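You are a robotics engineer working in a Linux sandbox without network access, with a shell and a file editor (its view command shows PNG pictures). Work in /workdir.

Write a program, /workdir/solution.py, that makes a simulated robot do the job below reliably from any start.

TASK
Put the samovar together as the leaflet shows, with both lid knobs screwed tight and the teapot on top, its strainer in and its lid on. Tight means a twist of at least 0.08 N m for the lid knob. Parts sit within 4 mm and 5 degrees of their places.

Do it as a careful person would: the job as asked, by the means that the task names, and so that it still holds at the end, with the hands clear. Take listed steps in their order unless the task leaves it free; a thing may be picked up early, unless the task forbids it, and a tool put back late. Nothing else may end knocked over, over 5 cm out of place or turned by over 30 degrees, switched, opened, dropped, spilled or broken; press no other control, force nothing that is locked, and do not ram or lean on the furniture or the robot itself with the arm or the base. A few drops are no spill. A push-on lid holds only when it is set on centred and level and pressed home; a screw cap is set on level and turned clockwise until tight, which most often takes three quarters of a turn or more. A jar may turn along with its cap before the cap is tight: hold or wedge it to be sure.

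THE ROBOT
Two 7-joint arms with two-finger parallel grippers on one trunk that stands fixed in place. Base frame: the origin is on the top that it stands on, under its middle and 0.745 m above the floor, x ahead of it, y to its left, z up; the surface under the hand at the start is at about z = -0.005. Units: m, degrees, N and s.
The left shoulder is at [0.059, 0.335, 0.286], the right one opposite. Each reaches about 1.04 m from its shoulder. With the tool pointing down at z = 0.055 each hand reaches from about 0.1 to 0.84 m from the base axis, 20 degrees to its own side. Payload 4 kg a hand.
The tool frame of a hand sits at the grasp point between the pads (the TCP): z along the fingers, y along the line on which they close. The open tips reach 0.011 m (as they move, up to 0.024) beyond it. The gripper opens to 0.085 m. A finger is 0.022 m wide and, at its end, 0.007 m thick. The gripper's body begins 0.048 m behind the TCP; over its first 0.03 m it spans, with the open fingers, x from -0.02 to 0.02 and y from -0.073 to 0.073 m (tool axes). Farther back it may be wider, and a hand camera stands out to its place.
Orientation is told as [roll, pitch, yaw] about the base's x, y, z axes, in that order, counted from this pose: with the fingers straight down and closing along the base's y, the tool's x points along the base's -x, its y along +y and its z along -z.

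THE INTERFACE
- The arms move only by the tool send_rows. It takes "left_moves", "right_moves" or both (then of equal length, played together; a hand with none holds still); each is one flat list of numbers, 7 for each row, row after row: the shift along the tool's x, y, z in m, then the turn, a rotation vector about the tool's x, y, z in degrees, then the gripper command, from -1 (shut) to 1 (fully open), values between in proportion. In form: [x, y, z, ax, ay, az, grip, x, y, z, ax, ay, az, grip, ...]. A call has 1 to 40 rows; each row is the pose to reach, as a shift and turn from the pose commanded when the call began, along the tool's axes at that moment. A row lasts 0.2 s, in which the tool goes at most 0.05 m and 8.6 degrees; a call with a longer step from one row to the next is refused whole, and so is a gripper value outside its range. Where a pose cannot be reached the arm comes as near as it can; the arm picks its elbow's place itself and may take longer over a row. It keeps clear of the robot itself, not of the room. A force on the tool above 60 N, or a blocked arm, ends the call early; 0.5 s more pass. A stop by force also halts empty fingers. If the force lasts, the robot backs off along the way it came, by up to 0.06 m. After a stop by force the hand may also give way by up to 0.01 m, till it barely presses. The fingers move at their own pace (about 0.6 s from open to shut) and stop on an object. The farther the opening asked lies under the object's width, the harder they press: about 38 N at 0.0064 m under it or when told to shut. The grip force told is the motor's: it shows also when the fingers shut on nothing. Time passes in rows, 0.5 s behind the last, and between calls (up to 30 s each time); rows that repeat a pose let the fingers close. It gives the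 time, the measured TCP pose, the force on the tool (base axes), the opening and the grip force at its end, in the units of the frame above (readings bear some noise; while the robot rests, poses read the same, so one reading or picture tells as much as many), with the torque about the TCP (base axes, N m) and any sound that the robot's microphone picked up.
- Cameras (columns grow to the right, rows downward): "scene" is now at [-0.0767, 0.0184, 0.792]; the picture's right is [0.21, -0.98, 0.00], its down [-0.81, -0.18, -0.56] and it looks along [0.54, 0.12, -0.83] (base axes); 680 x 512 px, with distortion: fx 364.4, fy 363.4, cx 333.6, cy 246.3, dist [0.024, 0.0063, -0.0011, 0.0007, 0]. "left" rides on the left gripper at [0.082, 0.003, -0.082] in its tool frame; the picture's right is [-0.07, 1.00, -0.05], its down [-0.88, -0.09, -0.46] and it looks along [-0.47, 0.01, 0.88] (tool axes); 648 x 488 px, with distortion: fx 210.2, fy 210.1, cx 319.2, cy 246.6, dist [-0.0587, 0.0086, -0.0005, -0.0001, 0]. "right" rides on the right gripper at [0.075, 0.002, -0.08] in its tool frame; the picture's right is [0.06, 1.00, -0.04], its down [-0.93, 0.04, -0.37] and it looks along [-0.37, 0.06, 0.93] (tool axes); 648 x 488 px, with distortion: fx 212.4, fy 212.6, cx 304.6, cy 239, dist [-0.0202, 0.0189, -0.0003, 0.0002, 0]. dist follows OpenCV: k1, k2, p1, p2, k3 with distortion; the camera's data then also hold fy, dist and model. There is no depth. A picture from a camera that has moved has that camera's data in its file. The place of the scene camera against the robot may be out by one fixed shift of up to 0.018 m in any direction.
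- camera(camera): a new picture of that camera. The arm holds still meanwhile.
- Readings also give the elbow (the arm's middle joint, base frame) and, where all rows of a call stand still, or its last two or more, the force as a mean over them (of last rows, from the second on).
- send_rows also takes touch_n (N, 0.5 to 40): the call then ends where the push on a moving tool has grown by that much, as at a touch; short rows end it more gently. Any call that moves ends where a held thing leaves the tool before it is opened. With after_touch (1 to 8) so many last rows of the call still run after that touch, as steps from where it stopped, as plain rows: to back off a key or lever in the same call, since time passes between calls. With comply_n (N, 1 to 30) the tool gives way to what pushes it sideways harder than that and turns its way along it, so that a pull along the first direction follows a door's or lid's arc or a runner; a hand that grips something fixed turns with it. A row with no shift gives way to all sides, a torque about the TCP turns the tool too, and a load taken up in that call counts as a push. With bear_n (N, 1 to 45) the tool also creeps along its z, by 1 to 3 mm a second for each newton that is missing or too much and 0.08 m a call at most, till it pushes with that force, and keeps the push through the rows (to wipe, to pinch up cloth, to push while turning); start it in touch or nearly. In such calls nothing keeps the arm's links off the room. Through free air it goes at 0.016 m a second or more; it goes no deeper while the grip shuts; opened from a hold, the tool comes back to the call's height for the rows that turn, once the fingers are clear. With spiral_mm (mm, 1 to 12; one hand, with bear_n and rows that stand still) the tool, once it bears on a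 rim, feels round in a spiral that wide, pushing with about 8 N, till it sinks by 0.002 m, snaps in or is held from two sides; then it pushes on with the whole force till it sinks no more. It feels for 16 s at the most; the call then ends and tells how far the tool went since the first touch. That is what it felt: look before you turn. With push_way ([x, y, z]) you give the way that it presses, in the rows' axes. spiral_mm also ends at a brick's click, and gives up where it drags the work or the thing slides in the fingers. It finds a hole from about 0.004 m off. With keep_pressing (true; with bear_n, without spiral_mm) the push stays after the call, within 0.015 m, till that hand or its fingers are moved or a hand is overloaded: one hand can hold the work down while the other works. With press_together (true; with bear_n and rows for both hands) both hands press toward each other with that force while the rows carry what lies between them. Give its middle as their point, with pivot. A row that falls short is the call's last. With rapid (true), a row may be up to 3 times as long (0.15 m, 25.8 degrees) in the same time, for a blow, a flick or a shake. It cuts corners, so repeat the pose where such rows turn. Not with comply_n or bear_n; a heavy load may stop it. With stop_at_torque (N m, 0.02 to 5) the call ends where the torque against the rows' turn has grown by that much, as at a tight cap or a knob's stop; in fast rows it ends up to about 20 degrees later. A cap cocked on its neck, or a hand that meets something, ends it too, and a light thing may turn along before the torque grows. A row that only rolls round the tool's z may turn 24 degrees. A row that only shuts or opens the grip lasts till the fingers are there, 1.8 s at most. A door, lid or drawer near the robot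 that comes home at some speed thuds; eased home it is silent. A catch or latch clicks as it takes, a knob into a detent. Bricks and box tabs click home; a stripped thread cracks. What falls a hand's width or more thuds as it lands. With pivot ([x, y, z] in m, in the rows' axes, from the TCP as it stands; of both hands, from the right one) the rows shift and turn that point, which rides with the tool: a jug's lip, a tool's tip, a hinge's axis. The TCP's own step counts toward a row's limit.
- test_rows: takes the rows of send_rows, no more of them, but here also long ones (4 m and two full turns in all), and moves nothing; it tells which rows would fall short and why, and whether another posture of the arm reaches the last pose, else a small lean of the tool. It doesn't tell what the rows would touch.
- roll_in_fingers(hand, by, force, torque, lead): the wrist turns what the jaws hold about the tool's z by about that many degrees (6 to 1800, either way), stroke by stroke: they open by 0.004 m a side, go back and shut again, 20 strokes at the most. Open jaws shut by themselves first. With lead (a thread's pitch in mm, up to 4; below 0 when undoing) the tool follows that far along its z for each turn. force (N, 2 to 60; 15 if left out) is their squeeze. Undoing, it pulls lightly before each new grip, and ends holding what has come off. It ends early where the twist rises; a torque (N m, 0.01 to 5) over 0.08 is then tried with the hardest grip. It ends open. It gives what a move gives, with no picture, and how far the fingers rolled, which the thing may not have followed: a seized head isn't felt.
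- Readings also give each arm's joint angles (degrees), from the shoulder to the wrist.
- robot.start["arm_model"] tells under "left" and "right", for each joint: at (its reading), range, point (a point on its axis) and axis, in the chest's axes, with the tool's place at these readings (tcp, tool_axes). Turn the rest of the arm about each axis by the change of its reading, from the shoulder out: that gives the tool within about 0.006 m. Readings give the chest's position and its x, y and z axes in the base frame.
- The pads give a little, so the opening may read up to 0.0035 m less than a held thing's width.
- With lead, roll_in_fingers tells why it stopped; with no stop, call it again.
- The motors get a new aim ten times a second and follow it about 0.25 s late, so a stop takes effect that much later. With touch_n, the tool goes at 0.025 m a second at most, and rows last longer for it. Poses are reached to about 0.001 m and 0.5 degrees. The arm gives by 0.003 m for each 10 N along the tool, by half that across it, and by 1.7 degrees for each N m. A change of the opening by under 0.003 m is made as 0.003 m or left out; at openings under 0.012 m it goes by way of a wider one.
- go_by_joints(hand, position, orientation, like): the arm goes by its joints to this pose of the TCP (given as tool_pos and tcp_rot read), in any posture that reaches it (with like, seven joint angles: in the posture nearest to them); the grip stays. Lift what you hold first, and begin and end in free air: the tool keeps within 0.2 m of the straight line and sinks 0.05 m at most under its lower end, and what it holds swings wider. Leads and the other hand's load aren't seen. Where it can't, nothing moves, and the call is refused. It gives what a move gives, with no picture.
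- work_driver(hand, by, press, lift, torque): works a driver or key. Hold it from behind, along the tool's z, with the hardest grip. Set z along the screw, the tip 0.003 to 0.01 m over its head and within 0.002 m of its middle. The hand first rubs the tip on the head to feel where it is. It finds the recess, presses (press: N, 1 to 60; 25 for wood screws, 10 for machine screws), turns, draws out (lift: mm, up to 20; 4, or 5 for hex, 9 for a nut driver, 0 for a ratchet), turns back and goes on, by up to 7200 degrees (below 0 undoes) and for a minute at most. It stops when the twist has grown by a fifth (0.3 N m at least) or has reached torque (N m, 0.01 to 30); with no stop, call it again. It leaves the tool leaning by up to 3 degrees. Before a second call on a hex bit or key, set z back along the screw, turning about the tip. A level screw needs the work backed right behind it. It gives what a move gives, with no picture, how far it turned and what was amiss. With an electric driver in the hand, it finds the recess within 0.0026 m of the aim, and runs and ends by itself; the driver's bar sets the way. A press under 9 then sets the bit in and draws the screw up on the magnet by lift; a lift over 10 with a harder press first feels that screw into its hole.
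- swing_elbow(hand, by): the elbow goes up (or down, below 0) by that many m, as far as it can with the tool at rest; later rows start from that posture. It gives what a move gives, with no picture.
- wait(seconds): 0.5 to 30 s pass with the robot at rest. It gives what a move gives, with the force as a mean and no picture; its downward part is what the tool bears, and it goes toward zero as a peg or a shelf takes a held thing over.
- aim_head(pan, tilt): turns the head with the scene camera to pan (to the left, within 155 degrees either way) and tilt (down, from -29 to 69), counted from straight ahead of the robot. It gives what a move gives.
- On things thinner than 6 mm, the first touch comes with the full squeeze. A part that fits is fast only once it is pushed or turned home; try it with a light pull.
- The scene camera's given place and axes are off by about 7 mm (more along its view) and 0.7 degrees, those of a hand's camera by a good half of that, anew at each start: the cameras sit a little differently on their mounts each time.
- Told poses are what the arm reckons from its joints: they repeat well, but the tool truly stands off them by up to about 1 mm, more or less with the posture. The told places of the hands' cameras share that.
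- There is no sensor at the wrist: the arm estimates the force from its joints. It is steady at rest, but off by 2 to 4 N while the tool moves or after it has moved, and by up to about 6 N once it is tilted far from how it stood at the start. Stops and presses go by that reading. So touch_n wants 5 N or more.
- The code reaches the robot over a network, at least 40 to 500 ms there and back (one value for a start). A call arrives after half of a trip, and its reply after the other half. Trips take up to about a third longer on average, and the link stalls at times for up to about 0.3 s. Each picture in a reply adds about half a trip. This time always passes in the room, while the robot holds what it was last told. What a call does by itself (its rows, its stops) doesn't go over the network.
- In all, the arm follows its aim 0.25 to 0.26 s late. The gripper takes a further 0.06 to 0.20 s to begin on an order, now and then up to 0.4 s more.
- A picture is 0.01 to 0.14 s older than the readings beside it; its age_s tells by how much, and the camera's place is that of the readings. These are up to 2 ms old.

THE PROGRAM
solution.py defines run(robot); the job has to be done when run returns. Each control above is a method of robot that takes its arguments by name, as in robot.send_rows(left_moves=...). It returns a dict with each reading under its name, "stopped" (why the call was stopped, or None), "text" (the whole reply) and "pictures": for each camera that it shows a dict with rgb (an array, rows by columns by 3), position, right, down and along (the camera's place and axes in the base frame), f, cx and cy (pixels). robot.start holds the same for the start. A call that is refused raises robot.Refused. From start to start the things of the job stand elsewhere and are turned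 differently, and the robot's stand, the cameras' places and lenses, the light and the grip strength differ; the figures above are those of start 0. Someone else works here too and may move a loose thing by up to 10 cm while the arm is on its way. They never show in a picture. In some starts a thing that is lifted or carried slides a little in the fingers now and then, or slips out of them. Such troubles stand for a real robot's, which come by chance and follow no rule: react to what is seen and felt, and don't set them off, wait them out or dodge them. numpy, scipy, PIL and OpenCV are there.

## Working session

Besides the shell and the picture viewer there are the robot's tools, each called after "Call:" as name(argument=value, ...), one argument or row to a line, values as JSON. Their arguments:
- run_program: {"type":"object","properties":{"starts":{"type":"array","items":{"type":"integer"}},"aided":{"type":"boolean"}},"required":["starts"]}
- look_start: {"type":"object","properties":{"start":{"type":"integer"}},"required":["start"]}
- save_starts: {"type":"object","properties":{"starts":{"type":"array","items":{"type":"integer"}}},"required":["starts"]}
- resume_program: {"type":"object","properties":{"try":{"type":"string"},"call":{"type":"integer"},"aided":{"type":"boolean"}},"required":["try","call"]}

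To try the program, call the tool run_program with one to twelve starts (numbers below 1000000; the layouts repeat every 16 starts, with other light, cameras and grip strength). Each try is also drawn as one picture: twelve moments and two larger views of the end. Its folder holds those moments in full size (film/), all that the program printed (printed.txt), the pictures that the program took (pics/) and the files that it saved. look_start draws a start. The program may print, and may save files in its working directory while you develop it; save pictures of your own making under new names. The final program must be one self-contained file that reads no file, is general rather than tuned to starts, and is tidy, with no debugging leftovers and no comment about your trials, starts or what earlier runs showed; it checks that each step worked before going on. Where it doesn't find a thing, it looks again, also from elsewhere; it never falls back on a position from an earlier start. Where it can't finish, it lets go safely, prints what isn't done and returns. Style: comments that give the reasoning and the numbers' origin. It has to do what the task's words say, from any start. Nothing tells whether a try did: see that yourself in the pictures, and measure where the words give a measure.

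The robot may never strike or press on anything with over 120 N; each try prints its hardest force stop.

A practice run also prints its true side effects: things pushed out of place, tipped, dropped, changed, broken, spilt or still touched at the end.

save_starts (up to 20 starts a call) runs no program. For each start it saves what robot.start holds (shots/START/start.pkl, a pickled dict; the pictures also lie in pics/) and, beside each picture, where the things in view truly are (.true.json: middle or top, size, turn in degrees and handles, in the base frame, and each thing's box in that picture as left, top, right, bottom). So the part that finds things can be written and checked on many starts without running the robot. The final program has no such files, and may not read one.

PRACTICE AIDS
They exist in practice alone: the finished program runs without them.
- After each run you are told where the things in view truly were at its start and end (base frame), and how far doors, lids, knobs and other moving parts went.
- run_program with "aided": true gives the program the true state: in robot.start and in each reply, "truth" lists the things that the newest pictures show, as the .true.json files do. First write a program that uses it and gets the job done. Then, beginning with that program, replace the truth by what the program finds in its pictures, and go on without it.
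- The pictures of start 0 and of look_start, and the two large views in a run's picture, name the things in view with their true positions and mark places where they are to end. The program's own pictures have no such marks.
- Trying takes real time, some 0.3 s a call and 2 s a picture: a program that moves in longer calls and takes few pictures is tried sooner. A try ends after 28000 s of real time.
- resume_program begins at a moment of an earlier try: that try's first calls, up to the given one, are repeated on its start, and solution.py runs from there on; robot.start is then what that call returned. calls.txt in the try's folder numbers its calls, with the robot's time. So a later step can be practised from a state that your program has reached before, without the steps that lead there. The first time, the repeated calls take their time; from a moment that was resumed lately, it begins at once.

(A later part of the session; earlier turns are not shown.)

```bash
cd /workdir && cat src/40_views.py src/50_finding.py
```

```text
# --------------------------------------------------------------------------------------
# Pictures, and the gridded board as their yardstick
# --------------------------------------------------------------------------------------

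BOARD_HALF = np.array([0.36, 0.165])
BOARD_THICK = 0.009
GRID = 0.04


def sample(image, pixels):
    """The image at pixel positions of any shape."""
    count = pixels.size // 2
    rows = np.zeros((count // 256 + 1, 256, 2), np.float32)  # OpenCV takes no very long rows
    rows.reshape(-1, 2)[:count] = pixels.reshape(-1, 2)
    values = cv2.remap(image, rows, None, cv2.INTER_LINEAR, borderMode=cv2.BORDER_REPLICATE)
    return values.reshape(-1, *image.shape[2:])[:count].reshape(pixels.shape[:-1] + image.shape[2:])


def peaks(curves):
    """Where each row is highest, between its samples, counted from the row's middle; and how high."""
    rows = np.arange(len(curves))
    best = np.clip(curves.argmax(1), 1, curves.shape[1] - 2)
    before, top, after = (curves[rows, best + k] for k in (-1, 0, 1))
    part = np.clip((after - before) / 2 / np.maximum(2 * top - before - after, 1e-9), -1, 1)
    return best + part - (curves.shape[1] - 1) / 2, top


def grain_of(image, blur):
    """The way across the edges at each pixel, as the cosine and sine of twice its angle; 0 where plain."""
    smooth = functools.partial(cv2.GaussianBlur, ksize=(0, 0), sigmaX=0.7 * blur)
    dx, dy = (cv2.Scharr(smooth(image), -1, *order, scale=blur / 32) for order in ((1, 0), (0, 1)))
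    xx, yy, xy = (smooth(product.mean(2)) for product in (dx * dx, dy * dy, dx * dy))
    return np.dstack([xx - yy, 2 * xy]) / (xx + yy + 0.025 ** 2)[..., None]  # 2.5 % a pixel is above the noise


class View:
    """One picture, freed of distortion, and where it was taken from."""

    def __init__(self, camera, picture, mount, tool=None, opening=None):
        self.camera, self.tool, self.opening = camera, tool, opening
        self.told = shift(*picture["position"])
        self.told[:3, :3] = np.transpose([picture["right"], picture["down"], picture["along"]])
        self.f = picture["f"]
        # The camera's data count from the picture's corner, OpenCV from the first pixel's middle.
        self.lens = np.array([[self.f, 0, picture["cx"] - 0.5], [0, picture.get("fy", self.f), picture["cy"] - 0.5],
                              [0, 0, 1]])
        self.size = picture["rgb"].shape[1::-1]
        source = cv2.initUndistortRectifyMap(self.lens, np.array(picture.get("dist", [0.0] * 5)), None, self.lens,
                                             self.size, cv2.CV_32FC2)[0]
        self.rgb = np.float32(cv2.remap(np.ascontiguousarray(picture["rgb"], np.uint8), source, None, cv2.INTER_CUBIC))
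        self.frame = np.pad(((source >= 2) & (source <= np.subtract(self.size, 3))).all(2)[2:-2, 2:-2], 2)
        # In logarithms, differences depend neither on the exposure nor on the colour cast.
        # The 20 grey levels keep the grain of black things small.
        self.logs = np.log(self.rgb + 20)
        self.blur, self.grain = 1, grain_of(self.logs, 1)
        self.mount(mount)

    def mount(self, correction):
        """Sets how the camera truly sits, and masks its own hand."""
        self.pose = self.told @ correction
        self.eye = self.pose[:3, 3]
        self.matrix = self.lens @ inverse(self.pose)[:3]
        self.free = self.frame.astype(np.uint8)
        if self.tool is not None:
            for solid in placed(self.tool, finger_solids(self.opening) + HAND_SOLIDS[:1]):
                outline = cv2.convexHull(self.project(skin([solid], 1.0)).round().astype(np.int32))
                cv2.fillConvexPoly(self.free, outline, 0)
        self.free = cv2.erode(self.free, np.ones((3, 3), np.uint8))

    def project(self, points):
        scaled = points @ self.matrix[:, :3].T + self.matrix[:, 3]
        return scaled[..., :2] / np.maximum(scaled[..., 2:], 1e-3)

    def rays(self, pixels):
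        """The directions of pixels, in the camera's own axes."""
        return np.concatenate([pixels, np.ones_like(pixels[..., :1])], -1) @ np.linalg.inv(self.lens).T

    def shows(self, pixels):
        return sample(self.free, pixels) > 0

    def board_colour(self, board):
        """The logarithms of the board's colour here: the middle of the bluer half of what is seen on it."""
        pixels = self.project(carry(board, skin([box(*np.outer(BOARD_HALF, (-1, 1)), (0, 0))], 0.008)))
        colours = sample(self.logs, pixels)[self.shows(pixels)]
        blue = colours @ [-1, 0, 1]
        return np.median(colours[blue >= np.median(blue)], 0) if len(colours) > 20 else np.log([100, 125, 150])

    def softened(self, blur):
        """The same view with edges that are felt from `blur` times as far."""
        soft = copy.copy(self)
        if blur > 1:
            soft.blur, soft.grain = blur, grain_of(self.logs, blur)
        return soft

    def pixel_size(self, points):
        return (points - self.eye) @ self.pose[:3, 2] / self.f


def find_board(view):
    """The board's rough pose, as the rectangle of its size that is bluest against its surround; or None."""
    cell, best = 0.005, (0.15, None)  # the board is some 0.4 bluer than the table; things on it halve that
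    ticks = np.arange(-0.9, 0.9, cell)
    plane = np.stack([*np.meshgrid(ticks, ticks), np.zeros((len(ticks), len(ticks)))], -1)
    for yaw in range(0, 180, 2):
        frame = shift(0.45) @ turn(z=yaw)
        pixels = view.project(carry(frame, plane))
        seen = view.shows(pixels).astype(np.float32)
        blue = sample(view.logs[..., 2] - view.logs[..., 0], pixels)
        blue = np.clip(blue - np.median(blue[seen > 0]), 0, 0.6) * seen
        sums = []
        for margin in (0, 0.03):
            size = tuple(int(n) | 1 for n in 2 * (BOARD_HALF + margin) / cell)
            sums.append((cv2.boxFilter(blue, -1, size, normalize=False, borderType=cv2.BORDER_CONSTANT), np.prod(size)))
        (inner, inner_count), (whole, whole_count) = sums
        contrast = inner / inner_count - (whole - inner) / (whole_count - inner_count)
        if contrast.max() > best[0]:
            best = contrast.max(), frame @ shift(*plane.reshape(-1, 3)[contrast.argmax()])
    return best[1]


def board_marks(view, board, lines, reach, outline):
    """Finds pieces of the board's outline or grid, within `reach` of where they are expected.

    `lines` holds their places along the board's x and y. Gives each piece's ray, axis and due place.
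    """
    middles = [(axis, place, along) for axis in (0, 1) for place in lines[axis]
               for along in np.arange(-8, 9) * GRID if abs(along) < BOARD_HALF[1 - axis] - 0.02]
    axes, places, alongs = map(np.array, zip(*middles))
    across, lengthwise = np.eye(3)[axes], np.eye(3)[1 - axes]
    middles = places[:, None] * across + alongs[:, None] * lengthwise
    step = 0.0005
    offsets = np.arange(-round(reach / step), round(reach / step) + 1) * step
    # The thin lines come out dashed from afar, so each piece is averaged along its length.
    pixels = view.project(carry(board, middles[:, None, None] + offsets[:, None] * across[:, None, None]
                                + np.linspace(-0.018, 0.018, 19)[:, None, None] * lengthwise[:, None, None]))
    colours = sample(view.logs, pixels)
    blur = max(view.pixel_size(board[:3, 3]) * 0.7, 0.0007) / step
    seen = view.shows(pixels).all((1, 2)) & (view.pixel_size(carry(board, middles)) > 0)
    blue = (colours - view.board_colour(board)) @ [-1, 0, 1]
    if outline:
        steps = ndimage.gaussian_filter1d(np.clip(blue, -0.3, -0.1).mean(1), 0.004 / step, order=1) * 0.01 / step
        found, strength = peaks(steps * -np.sign(places)[:, None])
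        good = seen & (strength > 0.12)
    else:
        ridge = -ndimage.gaussian_filter1d(colours[..., :2].mean((1, 3)), blur, order=2, truncate=6) * blur ** 2
        found, strength = peaks(ridge)
        plain = colours[:, :, [0, -1]].std((1, 2)).max(1) < 0.07  # no thing lies beside the line
        good = seen & plain & (strength > 0.008) & (blue.mean((1, 2)) > -0.12)
    spots = carry(board, middles + (found * step)[:, None] * across)
    return view.rays(view.project(spots))[good], axes[good], places[good]


def find_pads(views):
    """Where the TCP lies in a hand camera's axes, from the open pads in the mean of its pictures."""
    view = views[0]
    y, tip = view.opening / 2, tip_reach(view.opening)
    # Edges of a pad's dark face and of its light flank: two ends, and the way from dark to light.
    edges = np.array([[(-0.011, y, tip - 0.030), (-0.011, y, tip - 0.007), (-1, 0, 0)],
                      [(-0.006, y, tip), (0.006, y, tip), (0, 0, 1)],
                      [(0.011, y + 0.0011, tip - 0.035), (0.011, y + 0.0011, tip - 0.007), (0, 1, 0)],
                      [(0.011, y + 0.0073, tip - 0.035), (0.011, y + 0.0073, tip - 0.016), (0, -1, 0)],
                      [(0.011, y + 0.0025, tip - 0.0375), (0.011, y + 0.0065, tip - 0.0375), (0, 0, 1)]])
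    edges = np.vstack([edges, edges * [1, -1, 1]])
    points = np.linspace(edges[:, 0], edges[:, 1], 8, axis=1)
    ends = view.project(carry(view.tool, np.stack([edges[:, 0], edges[:, 1], edges[:, 0] + 1e-4 * edges[:, 2]])))
    normals = unit(ends[1] - ends[0])[:, ::-1] * [1, -1]
    normals *= np.sign(((ends[2] - ends[0]) * normals).sum(1, keepdims=True))
    grey = np.mean([other.rgb.mean(2) for other in views], 0, dtype=np.float32)
    offset = np.zeros(3)
    for step, count in ((0.001, 15), (0.00015, 10)):
        blur = max(1.0, step / view.pixel_size(view.tool[:3, 3]))
        slopes = np.dstack([ndimage.gaussian_filter(grey, blur, order=order) for order in ((0, 1), (1, 0))]) * blur
        tries = offset + step * np.array(list(itertools.product(range(-count, count + 1), repeat=3)))
        pixels = view.project(carry(view.tool, tries[:, None, None] + points))
        scores = np.tanh((sample(slopes, pixels) * normals[:, None]).sum(-1) / 15).mean((1, 2))
        offset = tries[scores.argmax()]
    return carry(inverse(view.pose) @ view.tool, offset)


def nudge(six):
    """A small change of pose, from a shift and a turn."""
    return shift(*six[:3]) @ turn(*six[3:])


def calibrate(views, board):
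    """Finds the board's pose and how each camera truly sits, so that all views agree on the grid.

    The outline comes first: it cannot be mistaken for its neighbour, as a grid line can.
    From afar a camera's shift looks much like a turn; its hand's own pads tell the two apart.
    """
    cameras = ("left", "right", "scene")
    own = [[view for view in views if view.camera == hand] for hand in cameras[:2]]
    if min(map(len, own)) < 2:
        raise Trouble("a hand's camera got too few views of the board")
    pads = [(some[0], find_pads(some)) for some in own]
    # The board and its grid are free. How far the arms and mounts may be out is in the robot's description.
    spreads = np.array([0.1, 0.1, 0.1, 10, 0.02, 0.02] + [0.0004] * 6 + ([0.004] * 3 + [0.4] * 3) * 2
                       + [0.012] * 3 + [0.7] * 3)

    def unpack(x):
        x = x * spreads
        return (board @ shift(*x[:3]) @ turn(z=x[3]), shift(*x[4:6]),
                {camera: nudge(six) for camera, six in zip(cameras, x[12:].reshape(-1, 6))},
                dict(zip(cameras, (shift(*x[6:9]), shift(*x[9:12]), shift()))))

    def misses(x, marks):
        pose, grid, mounts, slack = unpack(x)
        out = []
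        for view, outline, (rays, axes, places) in marks:
            eye = inverse(pose if outline else pose @ grid) @ slack[view.camera] @ view.told @ mounts[view.camera]
            ways = rays @ eye[:3, :3].T
            hits = eye[:3, 3] - ways * (eye[2, 3] / ways[:, 2:])
            out.append((hits[np.arange(len(axes)), axes] - places) / (0.004 if outline else 0.0007))
        return np.concatenate(out)

    def residuals(x, marks, limit):
        mounts = unpack(x)[2]
        at_pads = [carry(inverse(view.tool) @ view.told @ mounts[view.camera], tcp) / 0.0001 for view, tcp in pads]
        return np.concatenate([x, *at_pads, limit * np.arctan(misses(x, marks) / limit)])

    edges = [(-half, half) for half in BOARD_HALF]
    lines = [[place for place in (np.arange(-9, 9) + 0.5) * GRID if abs(place) < half - 0.01] for half in BOARD_HALF]
    x, rims, rulings = np.zeros(len(spreads)), [], []
    for outline, reach, limit in ((True, 0.04, 3), (True, 0.015, 1), (False, 0.012, 5), (False, 0.005, 1)):
        pose, grid = unpack(x)[:2]
        if outline:
            rims = [(view, True, board_marks(view, pose, edges, reach, True)) for view in views]
        else:
            rulings = [(view, False, board_marks(view, pose @ grid, lines, reach, False)) for view in views]
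        x = least_squares(residuals, x, args=(rims + rulings, limit), max_nfev=30).x
        pose, _, mounts, _ = unpack(x)
        for view in views:
            view.mount(mounts[view.camera])
    left = np.abs(misses(x, rulings))
    if len(left) < 150 or np.median(left) > 1.5:
        raise Trouble("the pictures do not agree on the board's grid")
    return pose, mounts
# --------------------------------------------------------------------------------------
# Finding things: their edges are laid over the pictures and moved until they fit
# --------------------------------------------------------------------------------------

def outline(view, shape, pose, others=()):
    """The edge points that a view shows of a shape, their pixels, and the way across each edge."""
    points, tangents = shape.edges(carry(inverse(pose), view.eye))
    points, ahead = carry(pose, points), carry(pose, points + 1e-4 * tangents)
    for other in others:
        seen = ~other.hides(points + 0.002 * unit(view.eye - points), view.eye)
        points, ahead = points[seen], ahead[seen]
    pixels = view.project(points)
    return points, pixels, unit(view.project(ahead) - pixels)[:, ::-1] * [1, -1]


def support(view, shape, pixels, across):
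    """How well the picture bears out each edge point, from -1 to 1."""
    x, y = across.T.astype(np.float32)
    grain = sample(view.grain, pixels)
    along = grain[..., 0] * (x * x - y * y) + grain[..., 1] * (2 * x * y)
    if not shape.tone:
        return along
    step = np.subtract(*(sample(view.logs, pixels + side * view.blur * across) for side in (-1.5, 1.5)))
    return (1 + along) / 2 * np.tanh(step @ np.float32(shape.tone) / 0.15)


def agreement(view, shape, pixels, across):
    """The mean support of the edge points that are in view, and their share."""
    seen = view.shows(pixels)
    return (support(view, shape, pixels, across) * seen).sum(-1) / np.maximum(seen.sum(-1), 8), seen.mean(-1)


def likeness(views, shape, pose, others=()):
    """The agreement of a shape's edges with the views that show it."""
    outlines = [(view, *outline(view, shape, pose, others)[1:]) for view in views]
    scores = [agreement(view, shape, pixels, across) for view, pixels, across in outlines if len(pixels)]
    return sum(score * share for score, share in scores) / max(sum(share for _, share in scores), len(views) / 4)


def upper_mean(scores):
    """For each column the mean over the better views; the rest may be hidden. NaN: out of the picture."""
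    wanted = np.maximum(np.ceil(0.6 * np.isfinite(scores).sum(0)), min(3, len(scores))).astype(int)
    sums = np.nancumsum(-np.sort(-scores, axis=0), axis=0)
    return sums[wanted - 1, np.arange(len(wanted))] / wanted


def sweep(views, kind, stances, spots):
    """Tries a kind in each stance on each spot. Gives the poses that fit best, one for each neighbourhood."""
    tiles = np.unique(spots[:, :2] // (0.06 + kind.radius / 2), axis=0, return_inverse=True)[1].ravel()
    scores = np.zeros((len(stances), len(spots)))
    for tile, (index, stance) in itertools.product(np.unique(tiles), enumerate(stances)):
        here = spots[tiles == tile]  # within a tile the same edges are seen
        by_view = np.full((len(views), len(here)), np.nan)
        for view, row in zip(views, by_view):
            if not view.shows(view.project(here + carry(stance, kind.middle))).any():
                continue
            points, _, across = outline(view, kind.core, shift(*here.mean(0)) @ stance)
            some = slice(None, None, len(points) // 70 + 1)
            pixels = view.project((here - here.mean(0))[:, None] + points[some])
            score, share = agreement(view, kind.core, pixels, across[some])
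            row[:] = np.where(share > 0.4, score, np.nan)
        scores[index, tiles == tile] = upper_mean(by_view)
    poses = []
    while len(poses) < 2 + len(stances) // 3 and scores.max(initial=0) > 0.1:
        index, spot = np.unravel_index(scores.argmax(), scores.shape)
        poses.append(shift(*spots[spot]) @ stances[index])
        scores[index, np.linalg.norm(spots - spots[spot], axis=1) < 0.02] = 0
    return poses


def spun(views, kind, pose, others):
    """The pose turned about its axis so that the marks fit best."""
    step = 2.5 if kind is LID else 5  # the studs are thin
    return max((pose @ turn(z=yaw) for yaw in np.arange(0, kind.period, step)),
               key=lambda turned: likeness(views, kind.marks, turned, [*others, Thing(kind, turned)]))


def nearest_edges(view, shape, pixels, across, reach):
    """How many pixels across the picture's nearest clear edge lies, and how far it is trusted (0 to 1)."""
    steps = np.arange(-int(2 * reach) - 5, int(2 * reach) + 6) / 2
    along = across[:, ::-1] * [1, -1]
    lines = pixels[:, None] + steps[:, None] * across[:, None]
    colours = np.mean([sample(view.rgb, lines + side * along[:, None]) for side in (-1, 0, 1)], 0)
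    slopes = 2 * np.linalg.norm(ndimage.gaussian_filter1d(colours, 1.2, axis=1, order=1), axis=2)
    crests = slopes == ndimage.maximum_filter1d(slopes, 3, axis=1)
    apt = np.clip(2 * support(view, shape, lines.swapaxes(0, 1), across).T, 0, 1) * view.shows(lines)
    best = (np.sqrt(slopes) * crests * apt * np.exp(-(steps / reach) ** 2 / 2)).argmax(1)
    found, strength = peaks(slopes * (np.abs(np.arange(len(steps)) - best[:, None]) <= 1))
    trust = np.minimum(strength / 25, 1) * apt[np.arange(len(best)), best]
    return found / 2, trust * view.shows(pixels) * (np.abs(found / 2) < 1.4 * reach)


def fit(views, shape, pose, frame, spreads, others=(), reach=0.005):
    """Moves a pose until the shape's edges lie on the pictures' edges.

    `spreads` tell how far it may be out: along, then about the axes of `frame`.
    """
    def moved(x):
        return frame @ nudge(x * spreads) @ inverse(frame)

    x = np.zeros(6)
    for span in np.geomspace(reach, 0.001, 5):
        slopes, misses, weights, limits = [np.zeros((0, 6))], [[]], [[]], [[]]
        changes = [moved(x + 0.01 * axis) @ inverse(moved(x)) for axis in np.eye(6)]
        for view in views:
            points, pixels, across = outline(view, shape, moved(x) @ pose, others)
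            if len(points) < 6 or not view.shows(pixels).any():
                continue
            size = max(view.pixel_size(points.mean(0)), 0.0002)
            miss, trust = nearest_edges(view, shape, pixels, across, max(span / size, 1.5))
            slopes.append(np.transpose([((view.project(carry(change, points)) - pixels) * across).sum(1) / 0.01
                                        for change in changes]))
            misses.append(miss)
            # The points of one view share their errors (0.3 pixels, 0.3 mm), so they count as 20 at most.
            weights.append(trust * min(1, 20 / (trust.sum() + 1e-6)) / (0.3 ** 2 + (0.0003 / size) ** 2))
            limits.append(np.full(len(miss), max(span / size / 2, 0.8)))
        slopes, misses, weights, limits = map(np.concatenate, (slopes, misses, weights, limits))
        step = np.zeros(6)
        for _ in range(5):
            weighed = slopes.T * weights / (1 + ((misses - slopes @ step) / limits) ** 2)
            step = np.linalg.solve(weighed @ slopes + np.eye(6), weighed @ misses - x)
        x += step
    return moved(x) @ pose
```

```bash
cd /workdir && cat src/60_scene.py src/70_planning.py
```

```text
# How far a pose may be out, along and about x, y and z: of a thing that lies flat, of one that may be
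# propped up, and, in the tool's axes, of one between the pads, which leave it only to slide and to swivel.
FLAT = np.array([0.01, 0.01, 0.001, 0.3, 0.3, 20])
PROPPED = np.array([0.005, 0.005, 0.005, 12, 12, 12])
SEATED = np.array([0.003, 0.003, 0.00005, 0.03, 0.03, 3])
ASKEW = np.array([0.003, 0.003, 0.003, 3, 3, 3])
MATE = np.array([0.001, 0.001, 0.0005, 0.01, 0.01, 0.01])
PINCHED = np.array([0.00025, 0.0002, 0.00025, 0.15, 0.25, 0.4])
SLID = np.array([0.001, 0.0003, 0.001, 0.5, 2, 1])


def still_there(view, thing, others):
    """Whether a close view bears out a thing's pose, to the few mm that a single one can tell."""
    pose = fit([view], thing.kind.shape, thing.pose, shift(*thing.middle), SEATED, others)
    return distance(pose, thing.pose) < 0.005 and likeness([view], thing.kind.shape, pose, others) > 0.3


class Scene:
    """The board and the things on and round it, as far as they are known."""

    def __init__(self, board, views, fixtures):
        self.board, self.fixtures = board, fixtures
        self.tints = {camera: np.median([view.board_colour(board) for view in views if view.camera == camera], 0)
                      for camera in {view.camera for view in views}}
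        # Large things come first, so that no piece of them is taken for a small one.
        self.things = [Thing(kind) for kind in
                       (BODY, LEAFLET, LID, TEAPOT, CROWN, BLOCK, TEAPOT_LID, STRAINER, TAP, KNOB, KNOB)]
        (self.body, self.leaflet, self.lid, self.teapot, self.crown, _, self.teapot_lid, self.strainer, self.tap,
         *self.knobs) = self.things

    def others(self, *without):
        """The things that may hide something."""
        return [thing for thing in self.things if thing.pose is not None and thing not in (self.leaflet, *without)]

    def floor(self):
        return placed(self.board, [box(*np.outer(BOARD_HALF, (-1, 1)), (-0.1, 0)),
                                   box((-2, 2), (-2, 2), (-0.2, -BOARD_THICK))])

    def obstacles(self, *without):
        """All that stands on the table. What lies outside the searched area counts as full up to 0.25 m."""
        known = self.leaflet.pose is not None
        solids = self.fixtures + placed(self.board, [box((-2, 2), (0.45 if known else 0.22, 2), (0, 0.25)),
                                                     box((-2, -0.7), (-2, 2), (0, 0.25))])
        for thing in self.others(*without) + [self.leaflet] * known:
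            solids = solids + placed(thing.pose, thing.kind.solids)
        return solids

    def spots(self, middle, half, step):
        """A grid of places where a thing may lie: on the board, the table and the samovar's lid."""
        ticks = [np.arange(-h, h + step / 2, step) + at for h, at in zip(half, carry(inverse(self.board), middle))]
        grid = np.stack(np.meshgrid(*ticks, [0.0]), -1).reshape(-1, 3)
        grid[(np.abs(grid[:, :2]) > BOARD_HALF).any(1), 2] = -BOARD_THICK
        spots = carry(self.board, grid)
        if self.lid.pose is not None:
            raised = spots * [1, 1, 0] + (self.lid.pose[2, 3] + 0.011) * UP
            spots = np.vstack([spots, raised[np.linalg.norm(raised - self.lid.middle, axis=1) < 0.085]])
        return spots

    def coloured(self, views, kind, places):
        """At which places most views show the kind's colour. All but pale metal stands out from its surround."""
        shares = []
        for view in views:
            colours = (view.logs - self.tints[view.camera]) @ np.float32([[1 / 3, 1, 0], [1 / 3, -1, 1], [1 / 3, 0, -1]])
            mask = cv2.inRange(colours, *np.transpose(kind.colour)) / np.float32(255)
            width = round(5 * kind.radius * view.f / view.eye[2])
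            share = cv2.GaussianBlur(mask, (0, 0), 2) - (kind.colour != PALE) * cv2.blur(mask, (width, width))
            pixels = view.project(places)
            shares.append(np.where(view.shows(pixels), sample(share, pixels), np.nan))
        return upper_mean(np.array(shares)) > 0.3

    def best_of(self, thing, views, poses, least):
        """Fits each of the poses, and gives the thing the best one if its likeness is above `least`."""
        kind, others = thing.kind, self.others(thing)

        def fitted(shape, pose, spreads, reach=0.005):
            pose = fit(views, shape, pose, shift(*carry(pose, kind.middle)), spreads, others, reach)
            return likeness(views, shape, pose, others), pose

        score, pose = max((fitted(kind.core, pose, FLAT) for pose in poses), key=lambda f: f[0], default=(0, None))
        if pose is None:
            return False
        spreads = FLAT
        inside = BOARD_HALF - np.abs(carry(inverse(self.board) @ pose, kind.middle)[:2])
        if kind.grips and abs(inside.min()) < kind.radius:  # it may lie propped on the board's edge
            propped = fitted(kind.core, fitted(kind.core, pose, PROPPED, 0.008)[1], PROPPED)
            if propped[0] > score + 0.015 and angle_between(propped[1][:3, 2], pose[:3, 2]) > 3:
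                (score, pose), spreads = propped, PROPPED
        if score < least:
            return False
        thing.pose = fitted(kind.shape, spun(views, kind, pose, others), spreads)[1] if kind.marks else pose
        return True

    def search(self, thing, views, middle=None, half=(0.58, 0.33), shunned=(), least=0.35):
        """Looks for a thing in wide views, in the usual attitude first. Tells whether it was found."""
        kind, thing.pose, thing.views = thing.kind, None, []
        if kind is LEAFLET:  # it stands behind the board and faces it
            spots = self.spots(carry(self.board, [0, 0.26, 0]), (0.5, 0.09), 0.007)
            stances = [moved_to(self.board, 0) @ turn(z=yaw) for yaw in np.arange(-25, 26, 2.5)]
            poses = sweep(views, kind, stances, spots)[:3]  # they may be out by a panel
            return self.best_of(thing, views, [pose @ shift(x) for pose in poses for x in (0, -0.082, 0.082)], 0.38)
        spots = self.spots(self.board[:3, 3] if middle is None else middle, half, 0.004)
        taken = Solids(self.fixtures + [cylinder(0.01, -1, 1, *place[:2]) for place in shunned]
                       + [solid for other in self.others() for solid in placed(other.pose, other.kind.solids)])
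        poses = []
        for rest in kind.rests:
            middle = carry(rest, kind.middle)
            free = spots[self.coloured(views, kind, spots + middle)]
            poses += sweep(views, kind, kind.stances(rest), free[taken.gaps(free + middle).min(0) > 0.005])
            if kind is not KNOB and self.best_of(thing, views, poses, 0.5):
                return True
        return self.best_of(thing, views, poses, least)

    def take_stock(self, views):
        """Looks for all things that are missing. The body's tap tells the board's front from its back."""
        for thing in self.things:
            if thing.pose is None and self.search(thing, views) and thing is self.body:
                self.board = self.board @ turn(z=180 * (thing.pose[:3, 1] @ self.board[:3, 1] < 0))

    def pin_down(self, thing, views):
        """Finds a thing's exact pose in close views, trying every attitude. Tells whether it is there."""
        soft = [view.softened(0.0012 / view.pixel_size(thing.middle)) for view in views]
        spots = self.spots(thing.middle, (0.03, 0.03), 0.0025)
        poses = [pose for rest in thing.kind.rests for pose in sweep(soft, thing.kind, thing.kind.stances(rest), spots)]
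        return self.best_of(thing, views, poses, 0.4)

    def pin_askew(self, thing, views):
        """The same for a thing that may hang on a rim, up to 2 cm and 25 degrees from where it is expected."""
        kind, others = thing.kind, self.others(thing)

        def fitted(pose):
            for reach in (0.008, 0.003):
                pose = fit(views, kind.shape, pose, shift(*carry(pose, kind.middle)), ASKEW, others, reach)
            return likeness(views, kind.shape, pose, others), pose

        found = [fitted(thing.pose)]
        if found[0][0] < 0.47:
            soft = [view.softened(0.0015 / view.pixel_size(thing.middle)) for view in views]
            stances = [turn(*way) @ moved_to(thing.pose, 0) @ shift(*-kind.middle)
                       for way in (np.zeros(3), *circle(12, 0, 6), *circle(24, 0, 12))]
            spots = thing.middle + 0.003 * np.array(list(itertools.product(range(-7, 8), repeat=3)))
            found += map(fitted, sweep(soft, kind, stances, spots))
        score, pose = max(found, key=lambda one: one[0])
        if score > 0.4:
            thing.pose = pose
        return score > 0.4
# --------------------------------------------------------------------------------------
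# Planning: which arm, which grasp, and from where to look
# --------------------------------------------------------------------------------------

BACK = 0.06  # a grasp begins and ends this far back along the fingers
GAPE, LOOSE = 0.02, 0.012  # the fingers open this much wider than a thing to take it, and to let it go
LIFT = 0.045  # a thing is first lifted this far, which takes it out of any seat
STEEP = 62  # leaning further from the vertical, the hand would meet the table

Plan = collections.namedtuple("Plan", "worth arm grasp goal")


def lean_of(tool):
    return np.degrees(np.arccos(np.clip(-tool[..., 2, 2], -1, 1)))


def comfort(arm, tools):
    """Up to 20 points for each pose that the arm works at easily, with the fingers down and the pads level."""
    points = np.full(len(tools), -math.inf)
    apt = (lean_of(tools) < STEEP) & (np.abs(tools[:, 2, 1]) < 0.4)
    tools = tools[apt]
    ease = np.min([arm.ease(poses) for poses in (tools, tools @ shift(z=-BACK), shift(z=LIFT) @ tools)], 0)
    # With its last joint far round, the arm swings its elbow out.
    points[apt] = (np.where(ease > 1, np.minimum(ease, 20), -math.inf) - 0.4 * lean_of(tools)
                   - 30 * np.abs(tools[:, 2, 1]) - (arm.posture(tools)[:, 6] / 40) ** 2)
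    return points


def room(arm, tool, opening, around, touched):
    """Up to 40 points for room round the hand. It may come closer to `touched`: the thing and the floor."""
    points = hand_points(round(opening, 3))
    gap, near = 1, touched.gap(carry(tool, points))
    for up, back in ((0, 0), (0, 0.02), (0, BACK), (0.05, BACK), (0.1, BACK)):  # the way out
        gap = min(gap, arm.gap(shift(z=up) @ tool @ shift(z=-back), points, around))
        if gap < 0.0015 or near < 0.001:
            return -math.inf
    return 30 * math.sqrt(min(gap / 0.02, 1)) + 10 * min(near / 0.004, 1)


def best_plan(scene, arms, thing, start, goals, grasps):
    """The best way to take a thing from a pose to one of the goals without letting go; or None.

    `arms` and `goals` pair each choice with points of its own.
    """
    kind, around = thing.kind, {arm: Solids(scene.obstacles(thing) + arm.neighbour) for arm, _ in arms}
    rooms = {}  # many grasps of a round thing put the tool in the same pose

    def room_at(arm, pose, grasp, wider):
        tool, opening = pose @ grasp.pose, grasp.width + wider
        key = arm, opening, (tool.round(4) + 0).tobytes()
        if key not in rooms:
            rooms[key] = room(arm, tool, opening, around[arm], Solids(scene.floor() + placed(pose, kind.solids)))
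        return rooms[key]

    yaws = range(0, 360, kind.period or 15)
    ends = np.reshape([goal @ turn(z=yaw) for goal, _ in goals for yaw in yaws], (-1, 4, 4))
    bonuses = np.repeat([bonus for _, bonus in goals], len(yaws))
    tools, options = start @ np.array([grasp.pose for grasp in grasps]), []
    for arm, favour in arms:
        for grasp, tool, worth in zip(grasps, tools, comfort(arm, tools)):
            if worth > -math.inf:
                worth -= 40 * sum(tried is arm and distance(tool, earlier) < 0.025 and angle_apart(tool, earlier) < 35
                                  for tried, earlier in thing.tries)
                options.append((arm, grasp, worth + favour - grasp.cost + bonuses + comfort(arm, ends @ grasp.pose)))
    # Room is slow to reckon, so it is left out for all that could not win with its full 40 points at each end.
    best = Plan(-math.inf, None, None, None)
    for arm, grasp, worths in sorted(options, key=lambda option: -option[2].max(initial=-math.inf)):
        if (worths + 80 > best.worth).any():
            worths += room_at(arm, start, grasp, GAPE)
            for k in itertools.takewhile(lambda k: worths[k] + 40 > best.worth, np.argsort(-worths)):
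                worth = worths[k] + room_at(arm, ends[k], grasp, LOOSE)
                if worth > best.worth:
                    best = Plan(worth, arm, grasp, ends[k])
    return best if best.arm else None


def rough_grips(thing):
    """Ways to pinch a thing by whatever stands out of it on two sides, to draw it from a tight corner."""
    grasps = []
    for yaw in range(0, 360, 15):
        points = carry(turn(z=-yaw) @ thing.pose, thing.kind.shape.corners[:, :3])
        low, high = (points[side * points[:, 1] > (side * points[:, 1]).max() - 0.0005].mean(0) for side in (-1, 1))
        if high[1] - low[1] < OPEN - GAPE and angle_between(high - low, (0, 1, 0)) < 25:  # the pads' friction holds
            frame = inverse(thing.pose) @ turn(z=yaw) @ shift(*(low + high) / 2)
            grasps += [grasp._replace(pose=frame @ grasp.pose)
                       for grasp in grip(0, round(high[1] - low[1], 3), (0,), range(-60, 61, 10), cost=40)]
    return grasps


def free_places(scene, arms, thing):
    """A few roomy places on the board to set a thing down: the best for each arm, and for both."""
    spots = scene.spots(scene.board[:3, 3], BOARD_HALF - thing.kind.radius - 0.02, 0.03)
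    spots = spots[spots[:, 2] < scene.board[2, 3] + 0.001]
    solids = Solids(scene.obstacles(thing))
    gaps = np.min([solids.gaps(spots + z * UP).min(0) for z in (0.01, 0.13)], 0)
    eases = np.array([[min(arm.ease(shift(*spot + 0.06 * UP) @ turn(z=heading(arm.shoulder - spot)) @ FINGERS_DOWN), 25)
                       for spot in spots] for arm in arms])
    worth = 250 * np.minimum(gaps, 0.13) - 15 * np.linalg.norm(spots - thing.middle, axis=1)
    worth[gaps < thing.kind.radius + 0.015] = -math.inf
    chosen = set()
    for ease in (*eases, eases.min(0)):
        first = np.argmax(worth + ease)
        chosen |= {first, np.argmax(worth + ease - 100 * (np.linalg.norm(spots - spots[first], axis=1) < 0.08))}
    return [shift(*spots[k]) for k in sorted(chosen) if worth[k] > -math.inf]


def vantages(scene, arm, target, back, count, others):
    """Tool poses from which the hand's camera sees a point from different sides, `back` or more away."""
    solids, options = Solids(scene.obstacles() + scene.floor() + arm.neighbour), []
    leans = [shift()] + [turn(*way) for lean in (18, 38) for way in circle(lean, 0, 6)]
    for further, lean, yaw in itertools.product((0, 0.05, 0.13), leans, range(0, 360, 30)):
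        tool = shift(*target) @ lean @ turn(z=yaw) @ FINGERS_DOWN @ shift(z=-back - further)
        if arm.ease(tool) > 3:
            options.append((tool, carry(tool, EYE), arm.posture(tool), 0.7 * lean_of(tool) + 250 * further))

    def usable(option):
        tool, eye = option[:2]
        return (all(arm.gap(shift(z=up) @ tool, hand_points(OPEN), solids) > 0.012 for up in (0, 0.08, 0.2))
                and not any(other.hides([target], eye)[0] for other in others))

    def price(option):
        _, eye, posture, cost = option
        apart = min([50] + [angle_between(eye - target, earlier[1] - target) for earlier in chosen])
        last = chosen[-1][2] if chosen else arm.posture(arm.aim)
        return cost - apart + 0.04 * np.abs(posture - last).max() + (posture[6] / 65) ** 4

    chosen = []
    for _ in range(count):
        chosen += itertools.islice(filter(usable, sorted(options, key=price)), 1)
    if not chosen:
        raise Trouble(f"the {arm.name} hand can get no view of {np.round(target, 2)}")
    return [option[0] for option in chosen]
```

```bash
cd /workdir && sed -n 1,290p src/80_job.py
```

```text
# --------------------------------------------------------------------------------------
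# The job
# --------------------------------------------------------------------------------------

# base: what a part sits on. place: where its foot belongs in that one's frame. depth: how far it goes in or over.
# mate: the small feature that takes it, if there is one.
Seat = collections.namedtuple("Seat", "base place depth mate", defaults=[None])

SLIDE = 0.008  # a held thing may have slid down this far without being seen to
PITCH = 0.001  # of the studs' thread
THREAD = 0.003  # a knob slips 8 mm over its stud, and is tight after this much more
STROKE = 110  # the last joint goes this far either way in a free stroke


def seats_of(scene):
    """The leaflet's steps, in its order."""
    return {scene.tap: Seat(scene.body, (0, -0.1213, 0.073), 0.02, SOCKET),
            scene.lid: Seat(scene.body, (0, 0, 0.153), 0.007),
            **{knob: Seat(scene.lid, (x, 0, 0.01), 0.012, stud) for knob, (x, stud) in zip(scene.knobs, STUDS)},
            scene.crown: Seat(scene.lid, (0, 0, 0.01), 0.026),
            scene.teapot: Seat(scene.crown, (0, 0, 0.034), 0.016),
            scene.strainer: Seat(scene.teapot, (0, 0, 0.042), 0.03),
            scene.teapot_lid: Seat(scene.strainer, (0, 0, 0.0315), 0.007)}


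class Job:
    """Puts the samovar together."""

    def __init__(self, robot):
        self.robot = robot
        self.arms = [Arm(robot, "left"), Arm(robot, "right")]
        self.mounts = dict.fromkeys(("left", "right", "scene"), shift())
        self.scene = None
        self.seats = {}  # by part, in the leaflet's order
        self.built = []  # the parts that are on the samovar
        self.tight = set()  # the knobs that have been felt to come tight
        self.goes = collections.Counter()  # how often each part has been set on
        self.busy = None  # the arm that is not parked
        self.studied = None  # the arm and the mate for which the samovar was last measured
        # Wide views come from these sides in turn: the camera's lean, its bearing and its roll.
        self.sides = collections.deque([(18, 180, 0), (22, 90, -80), (12, 180, 140), (22, -90, 80), (18, 0, 0)])

    # ---- Moving and looking ----

    def obstacles(self, arm):
        if self.scene is None:  # nothing on the table is higher than the leaflet
            return Solids(arm.neighbour + self.fixtures() + [box((-2, 2), (-2, 2), (-0.1, 0.28))])
        return Solids(arm.neighbour + self.scene.floor() + self.scene.obstacles(arm.held))

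    def fixtures(self):
        """The robot's own arm bases, and the head's post with its foot."""
        solids = [box((-0.15, 0.02), (-0.06, 0.06), (-0.1, 1)), box((-0.15, 0.09), (-0.06, 0.06), (-0.1, 0.14))]
        for x, y, z in (arm.shoulder for arm in self.arms):
            solids += [cylinder(0.048, -0.1, z, x, y), cylinder(0.085, z - 0.09, z + 0.06, x, y),
                       box((x - 0.057, x + 0.057), (y - 0.057, y + 0.057), (-0.1, 0.004))]
        return solids

    def travel(self, arm, goal, opening=None):
        """Moves one arm through free air; the other waits at its side."""
        if self.busy not in (None, arm):
            self.park(self.busy)
        self.busy = arm
        arm.neighbour, = (other.solids() for other in self.arms if other is not arm)
        solids = self.obstacles(arm)
        if abs(wrap(arm.joints[0] * arm.signs[0] - arm.posture(arm.aim)[0])) > 60:
            # While the upper arm is near upright, the first and third joints can wind up against each other.
            q = np.clip(arm.posture(shift(z=max(0.42 - arm.aim[2, 3], 0)) @ arm.aim), JOINTS_LOW, JOINTS_HIGH)
            arm.travel(arm.pose_at(q), solids)
            arm.command("go_by_joints", position=arm.reply[arm.name + "_tool_pos"],
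                        orientation=arm.reply[arm.name + "_tcp_rot"], like=(q * arm.signs).tolist())
        arm.travel(goal, solids, opening)

    def park(self, arm):
        side = np.sign(arm.shoulder[1])
        self.travel(arm, shift(0.36, 0.64 * side, 0.4) @ turn(z=180 + 45 * side) @ FINGERS_DOWN, OPEN)
        self.busy = None
        for one, other in itertools.permutations(self.arms):
            one.neighbour = other.solids()

    def handiest(self, place):
        """The arm that has a place nearest to the middle of its reach; in doubt the one at work."""
        return min(self.arms, key=lambda arm: abs(math.dist(place, arm.shoulder) - 0.55) - 0.15 * (arm is self.busy))

    def look(self, arm=None):
        camera = arm.name if arm else "scene"
        picture = self.robot.camera(camera=camera)["pictures"][camera]
        return View(camera, picture, self.mounts[camera], *((arm.pose, arm.opening) if arm else ()))

    def overlook(self, arm, targets):
        """Wide views from 0.44 m, each from another side and with the camera rolled another way."""
        views = []
        for target, (lean, bearing, roll) in zip(targets, self.sides):
            out = (target - arm.shoulder) * [1, 1, 0]
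            way = (turn(z=heading(out) + bearing) @ turn(y=lean))[:3, 2]
            # The part of the picture that the fingers leave free lies about 16 degrees off the tool's axis.
            tool = swing(UP, way) @ turn(z=heading(out) + 180 + roll) @ FINGERS_DOWN @ turn(y=16)
            for pull in np.arange(0, 0.4, 0.03) * np.sign(np.linalg.norm(out) - 0.42):  # toward the mid reach
                tool[:3, 3] = target - pull * unit(out) + 0.44 * way - tool[:3, :3] @ EYE
                tool[2, 3] = max(tool[2, 3], 0.325)
                if arm.ease(tool) > 3 and arm.gap(tool, hand_points(OPEN), self.obstacles(arm)) > 0.01:
                    if attempt(self.travel, arm, tool, OPEN):  # the other views can do without this one
                        views.append(self.look(arm))
                    break
        return views

    def survey(self, board):
        """Views of the whole board from the head and from both hands."""
        views = []
        for arm in self.arms:
            views += self.overlook(arm, carry(board, np.outer([-0.25, -0.08, 0, 0.08, 0.25], [1, 0, 0])))
        self.park(self.arms[-1])
        return views + [self.look()]

    def get_bearings(self):
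        """Finds the board, sets the cameras right by it, and finds the things."""
        for arm in self.arms:
            self.park(arm)
        for pan in (None, 0, 30, -30):
            if pan is not None:
                self.robot.aim_head(pan=pan, tilt=55)
            board = find_board(self.look())
            if board is None:
                continue
            views = self.survey(board)
            try:
                board, self.mounts = calibrate(views, board)
            except Trouble as trouble:
                print(f"Looking again: {trouble}.")
                continue
            scene = Scene(board, views, self.fixtures())
            scene.take_stock(views)
            if scene.body.pose is not None:
                break
        else:
            raise Trouble("the board with the samovar's body was not found")
        self.scene, self.seats = scene, seats_of(scene)

    def seek(self, thing):
        """Looks for a missing thing from new sides: round where it was last, then everywhere.

        A place where it has been missed twice holds something that only looks like it.
        """
        scene, shunned = self.scene, thing.misses[:-1]
        self.sides.rotate(2)
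        if thing.misses:
            last = thing.misses[-1] * [1, 1, 0]
            views = self.overlook(self.handiest(last), [last] * 4) + [self.look()]
            if scene.search(thing, views, last, (0.2, 0.2), shunned):
                return
        if not scene.search(thing, self.survey(scene.board), None, (0.68, 0.45), shunned, 0.25):
            raise Trouble(f"the {thing.kind.name} was not found")

    def close_views(self, arm, target, back, count, *without):
        views = []
        for tool in vantages(self.scene, arm, target, back, count + 2, self.scene.others(*without)):
            if len(views) < count and attempt(self.travel, arm, tool, OPEN):
                views.append(self.look(arm))
        return views

    def study(self, arm, thing):
        """Measures a loose thing from close by, with the arm that is to take it: each arm errs in its own way."""
        views = self.close_views(arm, thing.middle, 0.06 + 0.6 * thing.kind.radius, 2, thing)
        if not (self.scene.pin_down(thing, views) or self.scene.pin_askew(thing, views)):
            raise thing.lost()
        thing.views = views

    def study_seat(self, arm, part):
        """Measures the samovar from round the place where a part is to go."""
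        scene, seat = self.scene, self.seats[part]
        target = self.due(part)[:3, 3] + UP * seat.depth
        back = 0.12 if seat.base is scene.body else 0.05 if seat.mate else 0.07
        views = self.close_views(arm, target + 0.002 * UP, back, 3 if seat.mate else 2, part)
        self.refit(views)
        if seat.mate:
            seat.base.pose = fit(views, seat.mate, seat.base.pose, shift(*target), MATE, scene.others(), 0.002)
        self.studied = arm, seat.mate

    def inspect(self, arm, part):
        """Measures a part that has been set on. One that hangs askew counts as loose again."""
        scene, kind = self.scene, part.kind
        back = 0.12 if self.seats[part].base is scene.body else 0.07
        views = self.close_views(arm, carry(self.due(part), 2 * kind.middle), back, 2, part)
        self.refit(views, part)
        if not scene.pin_askew(part, views):
            raise part.lost()
        part.views, self.studied = views, (arm, None)
        off = part.middle - carry(self.due(part), kind.middle)
        if max(abs(off[2]) / 0.004, tilt_of(part.pose) / 5, math.hypot(*off[:2]) / 0.008) > self.leeway(part):
            self.built.remove(part)
            raise Trouble(f"the {kind.name} hangs askew")
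        self.level(part, views)
        self.turn_lid_by_knobs()

    def refit(self, views, *without):
        """Fits the samovar again, from the bottom up."""
        body = self.scene.body
        if not self.level(body, views):
            raise body.lost()
        for part in self.built:
            if part not in without:
                self.level(part, views)
        self.turn_lid_by_knobs()

    def level(self, thing, views):
        """Fits a thing that is known to sit level on its seat; what it bears moves along. Tells whether it shows."""
        shape, others, pose = thing.kind.shape, self.scene.others(thing), levelled(thing.pose)
        pose[2, 3] = (self.due(thing) if thing in self.seats else self.scene.board)[2, 3]
        for reach in (0.008, 0.003) if thing.kind is BODY else (0.004,):
            pose = fit(views, shape, pose, shift(*thing.middle), SEATED, others, reach)
        if likeness(views, shape, pose, others) < 0.4:
            return False
        riders = [thing]
        for part in self.built:
            if self.seats[part].base in riders:
                riders.append(part)
                part.pose = shift(*(pose - thing.pose)[:2, 3]) @ part.pose
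        thing.pose = pose
        return True

    def turn_lid_by_knobs(self):
        """Once a knob is on, it shows the lid's turn better than the studs do."""
        lid = self.scene.lid
        ways = [(knob.middle - lid.middle) * self.seats[knob].place[0] for knob in self.tight if knob.views]
        if ways:
            lid.pose = lid.pose @ turn(z=wrap(heading(sum(ways)) - heading(lid.pose[:, 0])))

    # ---- Planning ----

    def due(self, part):
        """Where a part belongs: level on its base, and turned as the body is or so that it looks the same."""
        base, place = self.seats[part][:2]
        yaw = heading(self.scene.body.pose[:, 0])
        if part in self.built:
            own = heading(part.pose[:, 0])
            yaw = own + wrap(yaw - own, part.kind.period) if part.kind.period else own
        return shift(*carry(levelled(base.pose), place)) @ turn(z=yaw)

    def leeway(self, part):
        """A part that measures a little off each time it is set on is rather measured amiss than set amiss."""
        return 1 + 0.4 * max(self.goes[part] - 1, 0)

    def sits(self, part):
        """Whether a part has been seen in its place, well within the task's 4 mm and 5 degrees."""
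        if part not in self.built or self.scene.body.pose is None:
            return False
        if any(self.seats[other].base is part and other.kind is not KNOB for other in self.built):
            return True  # it was, before the next part went on top
        if not part.views or part.kind is KNOB:
            return bool(part.views) and part in self.tight
        off = inverse(self.due(part)) @ part.pose
        return max(math.hypot(*off[:2, 3]) / 0.0033, abs(heading(off[:, 0])) / 2.7) < self.leeway(part)

    def next_move(self, part):
        """Plans a part's next move, and tells whether it ends on the samovar.

        A part that cannot go straight to its seat is first stood on the board; one that is upside down
        is laid on its side before that. The hand leans 45 degrees one way to take it and the other to leave it.
        """
        scene, kind = self.scene, part.kind
        arms = [(arm, 8 * (arm is self.busy)) for arm in self.arms]
        # A knob has to be held along its axis to be screwed on.
        grasps = [grasp for grasp in kind.grips if kind is not KNOB or lean_of(grasp.pose) < 1]
        goals, places = [(self.due(part), 0)], free_places(scene, self.arms, part)
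        plan = best_plan(scene, arms, part, part.pose, goals, grasps)
        if plan:
            return plan, True
        for rest in [*kind.rests[:2], min(kind.rests, key=lambda rest: abs(tilt_of(rest) - tilt_of(part.pose)))]:
            stops = [place @ turn(z=yaw) @ rest for place in places
                     for yaw in range(0, 360 if 5 < tilt_of(rest) < 175 else kind.period or 1, 45)]
            onward = [best_plan(scene, arms, part, stop, goals, grasps) for stop in stops]
            goals = [(stop, plan.worth) for stop, plan in zip(stops, onward) if plan]
            grasps = kind.grips
            plan = best_plan(scene, arms, part, part.pose, goals, grasps)
            if plan:
                return plan, False
            goals = sorted(goals, key=lambda goal: -goal[1])[:6]
        return best_plan(scene, arms, part, part.pose, [(stop, 0) for stop in stops], grasps + rough_grips(part)), False

    def prepare(self, part):
        """Plans a part's next move on what the arm that makes it has measured itself."""
        for _ in range(6):
            plan, last = self.next_move(part)
            arm = plan.arm if plan else self.handiest(part.middle)
            if plan and last and part not in self.built and self.studied != (arm, self.seats[part].mate):
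                self.study_seat(arm, part)
            elif not part.views or plan and part.views[0].camera != arm.name:
                (self.inspect if part in self.built else self.study)(arm, part)
            else:
                break
        if not plan:
```

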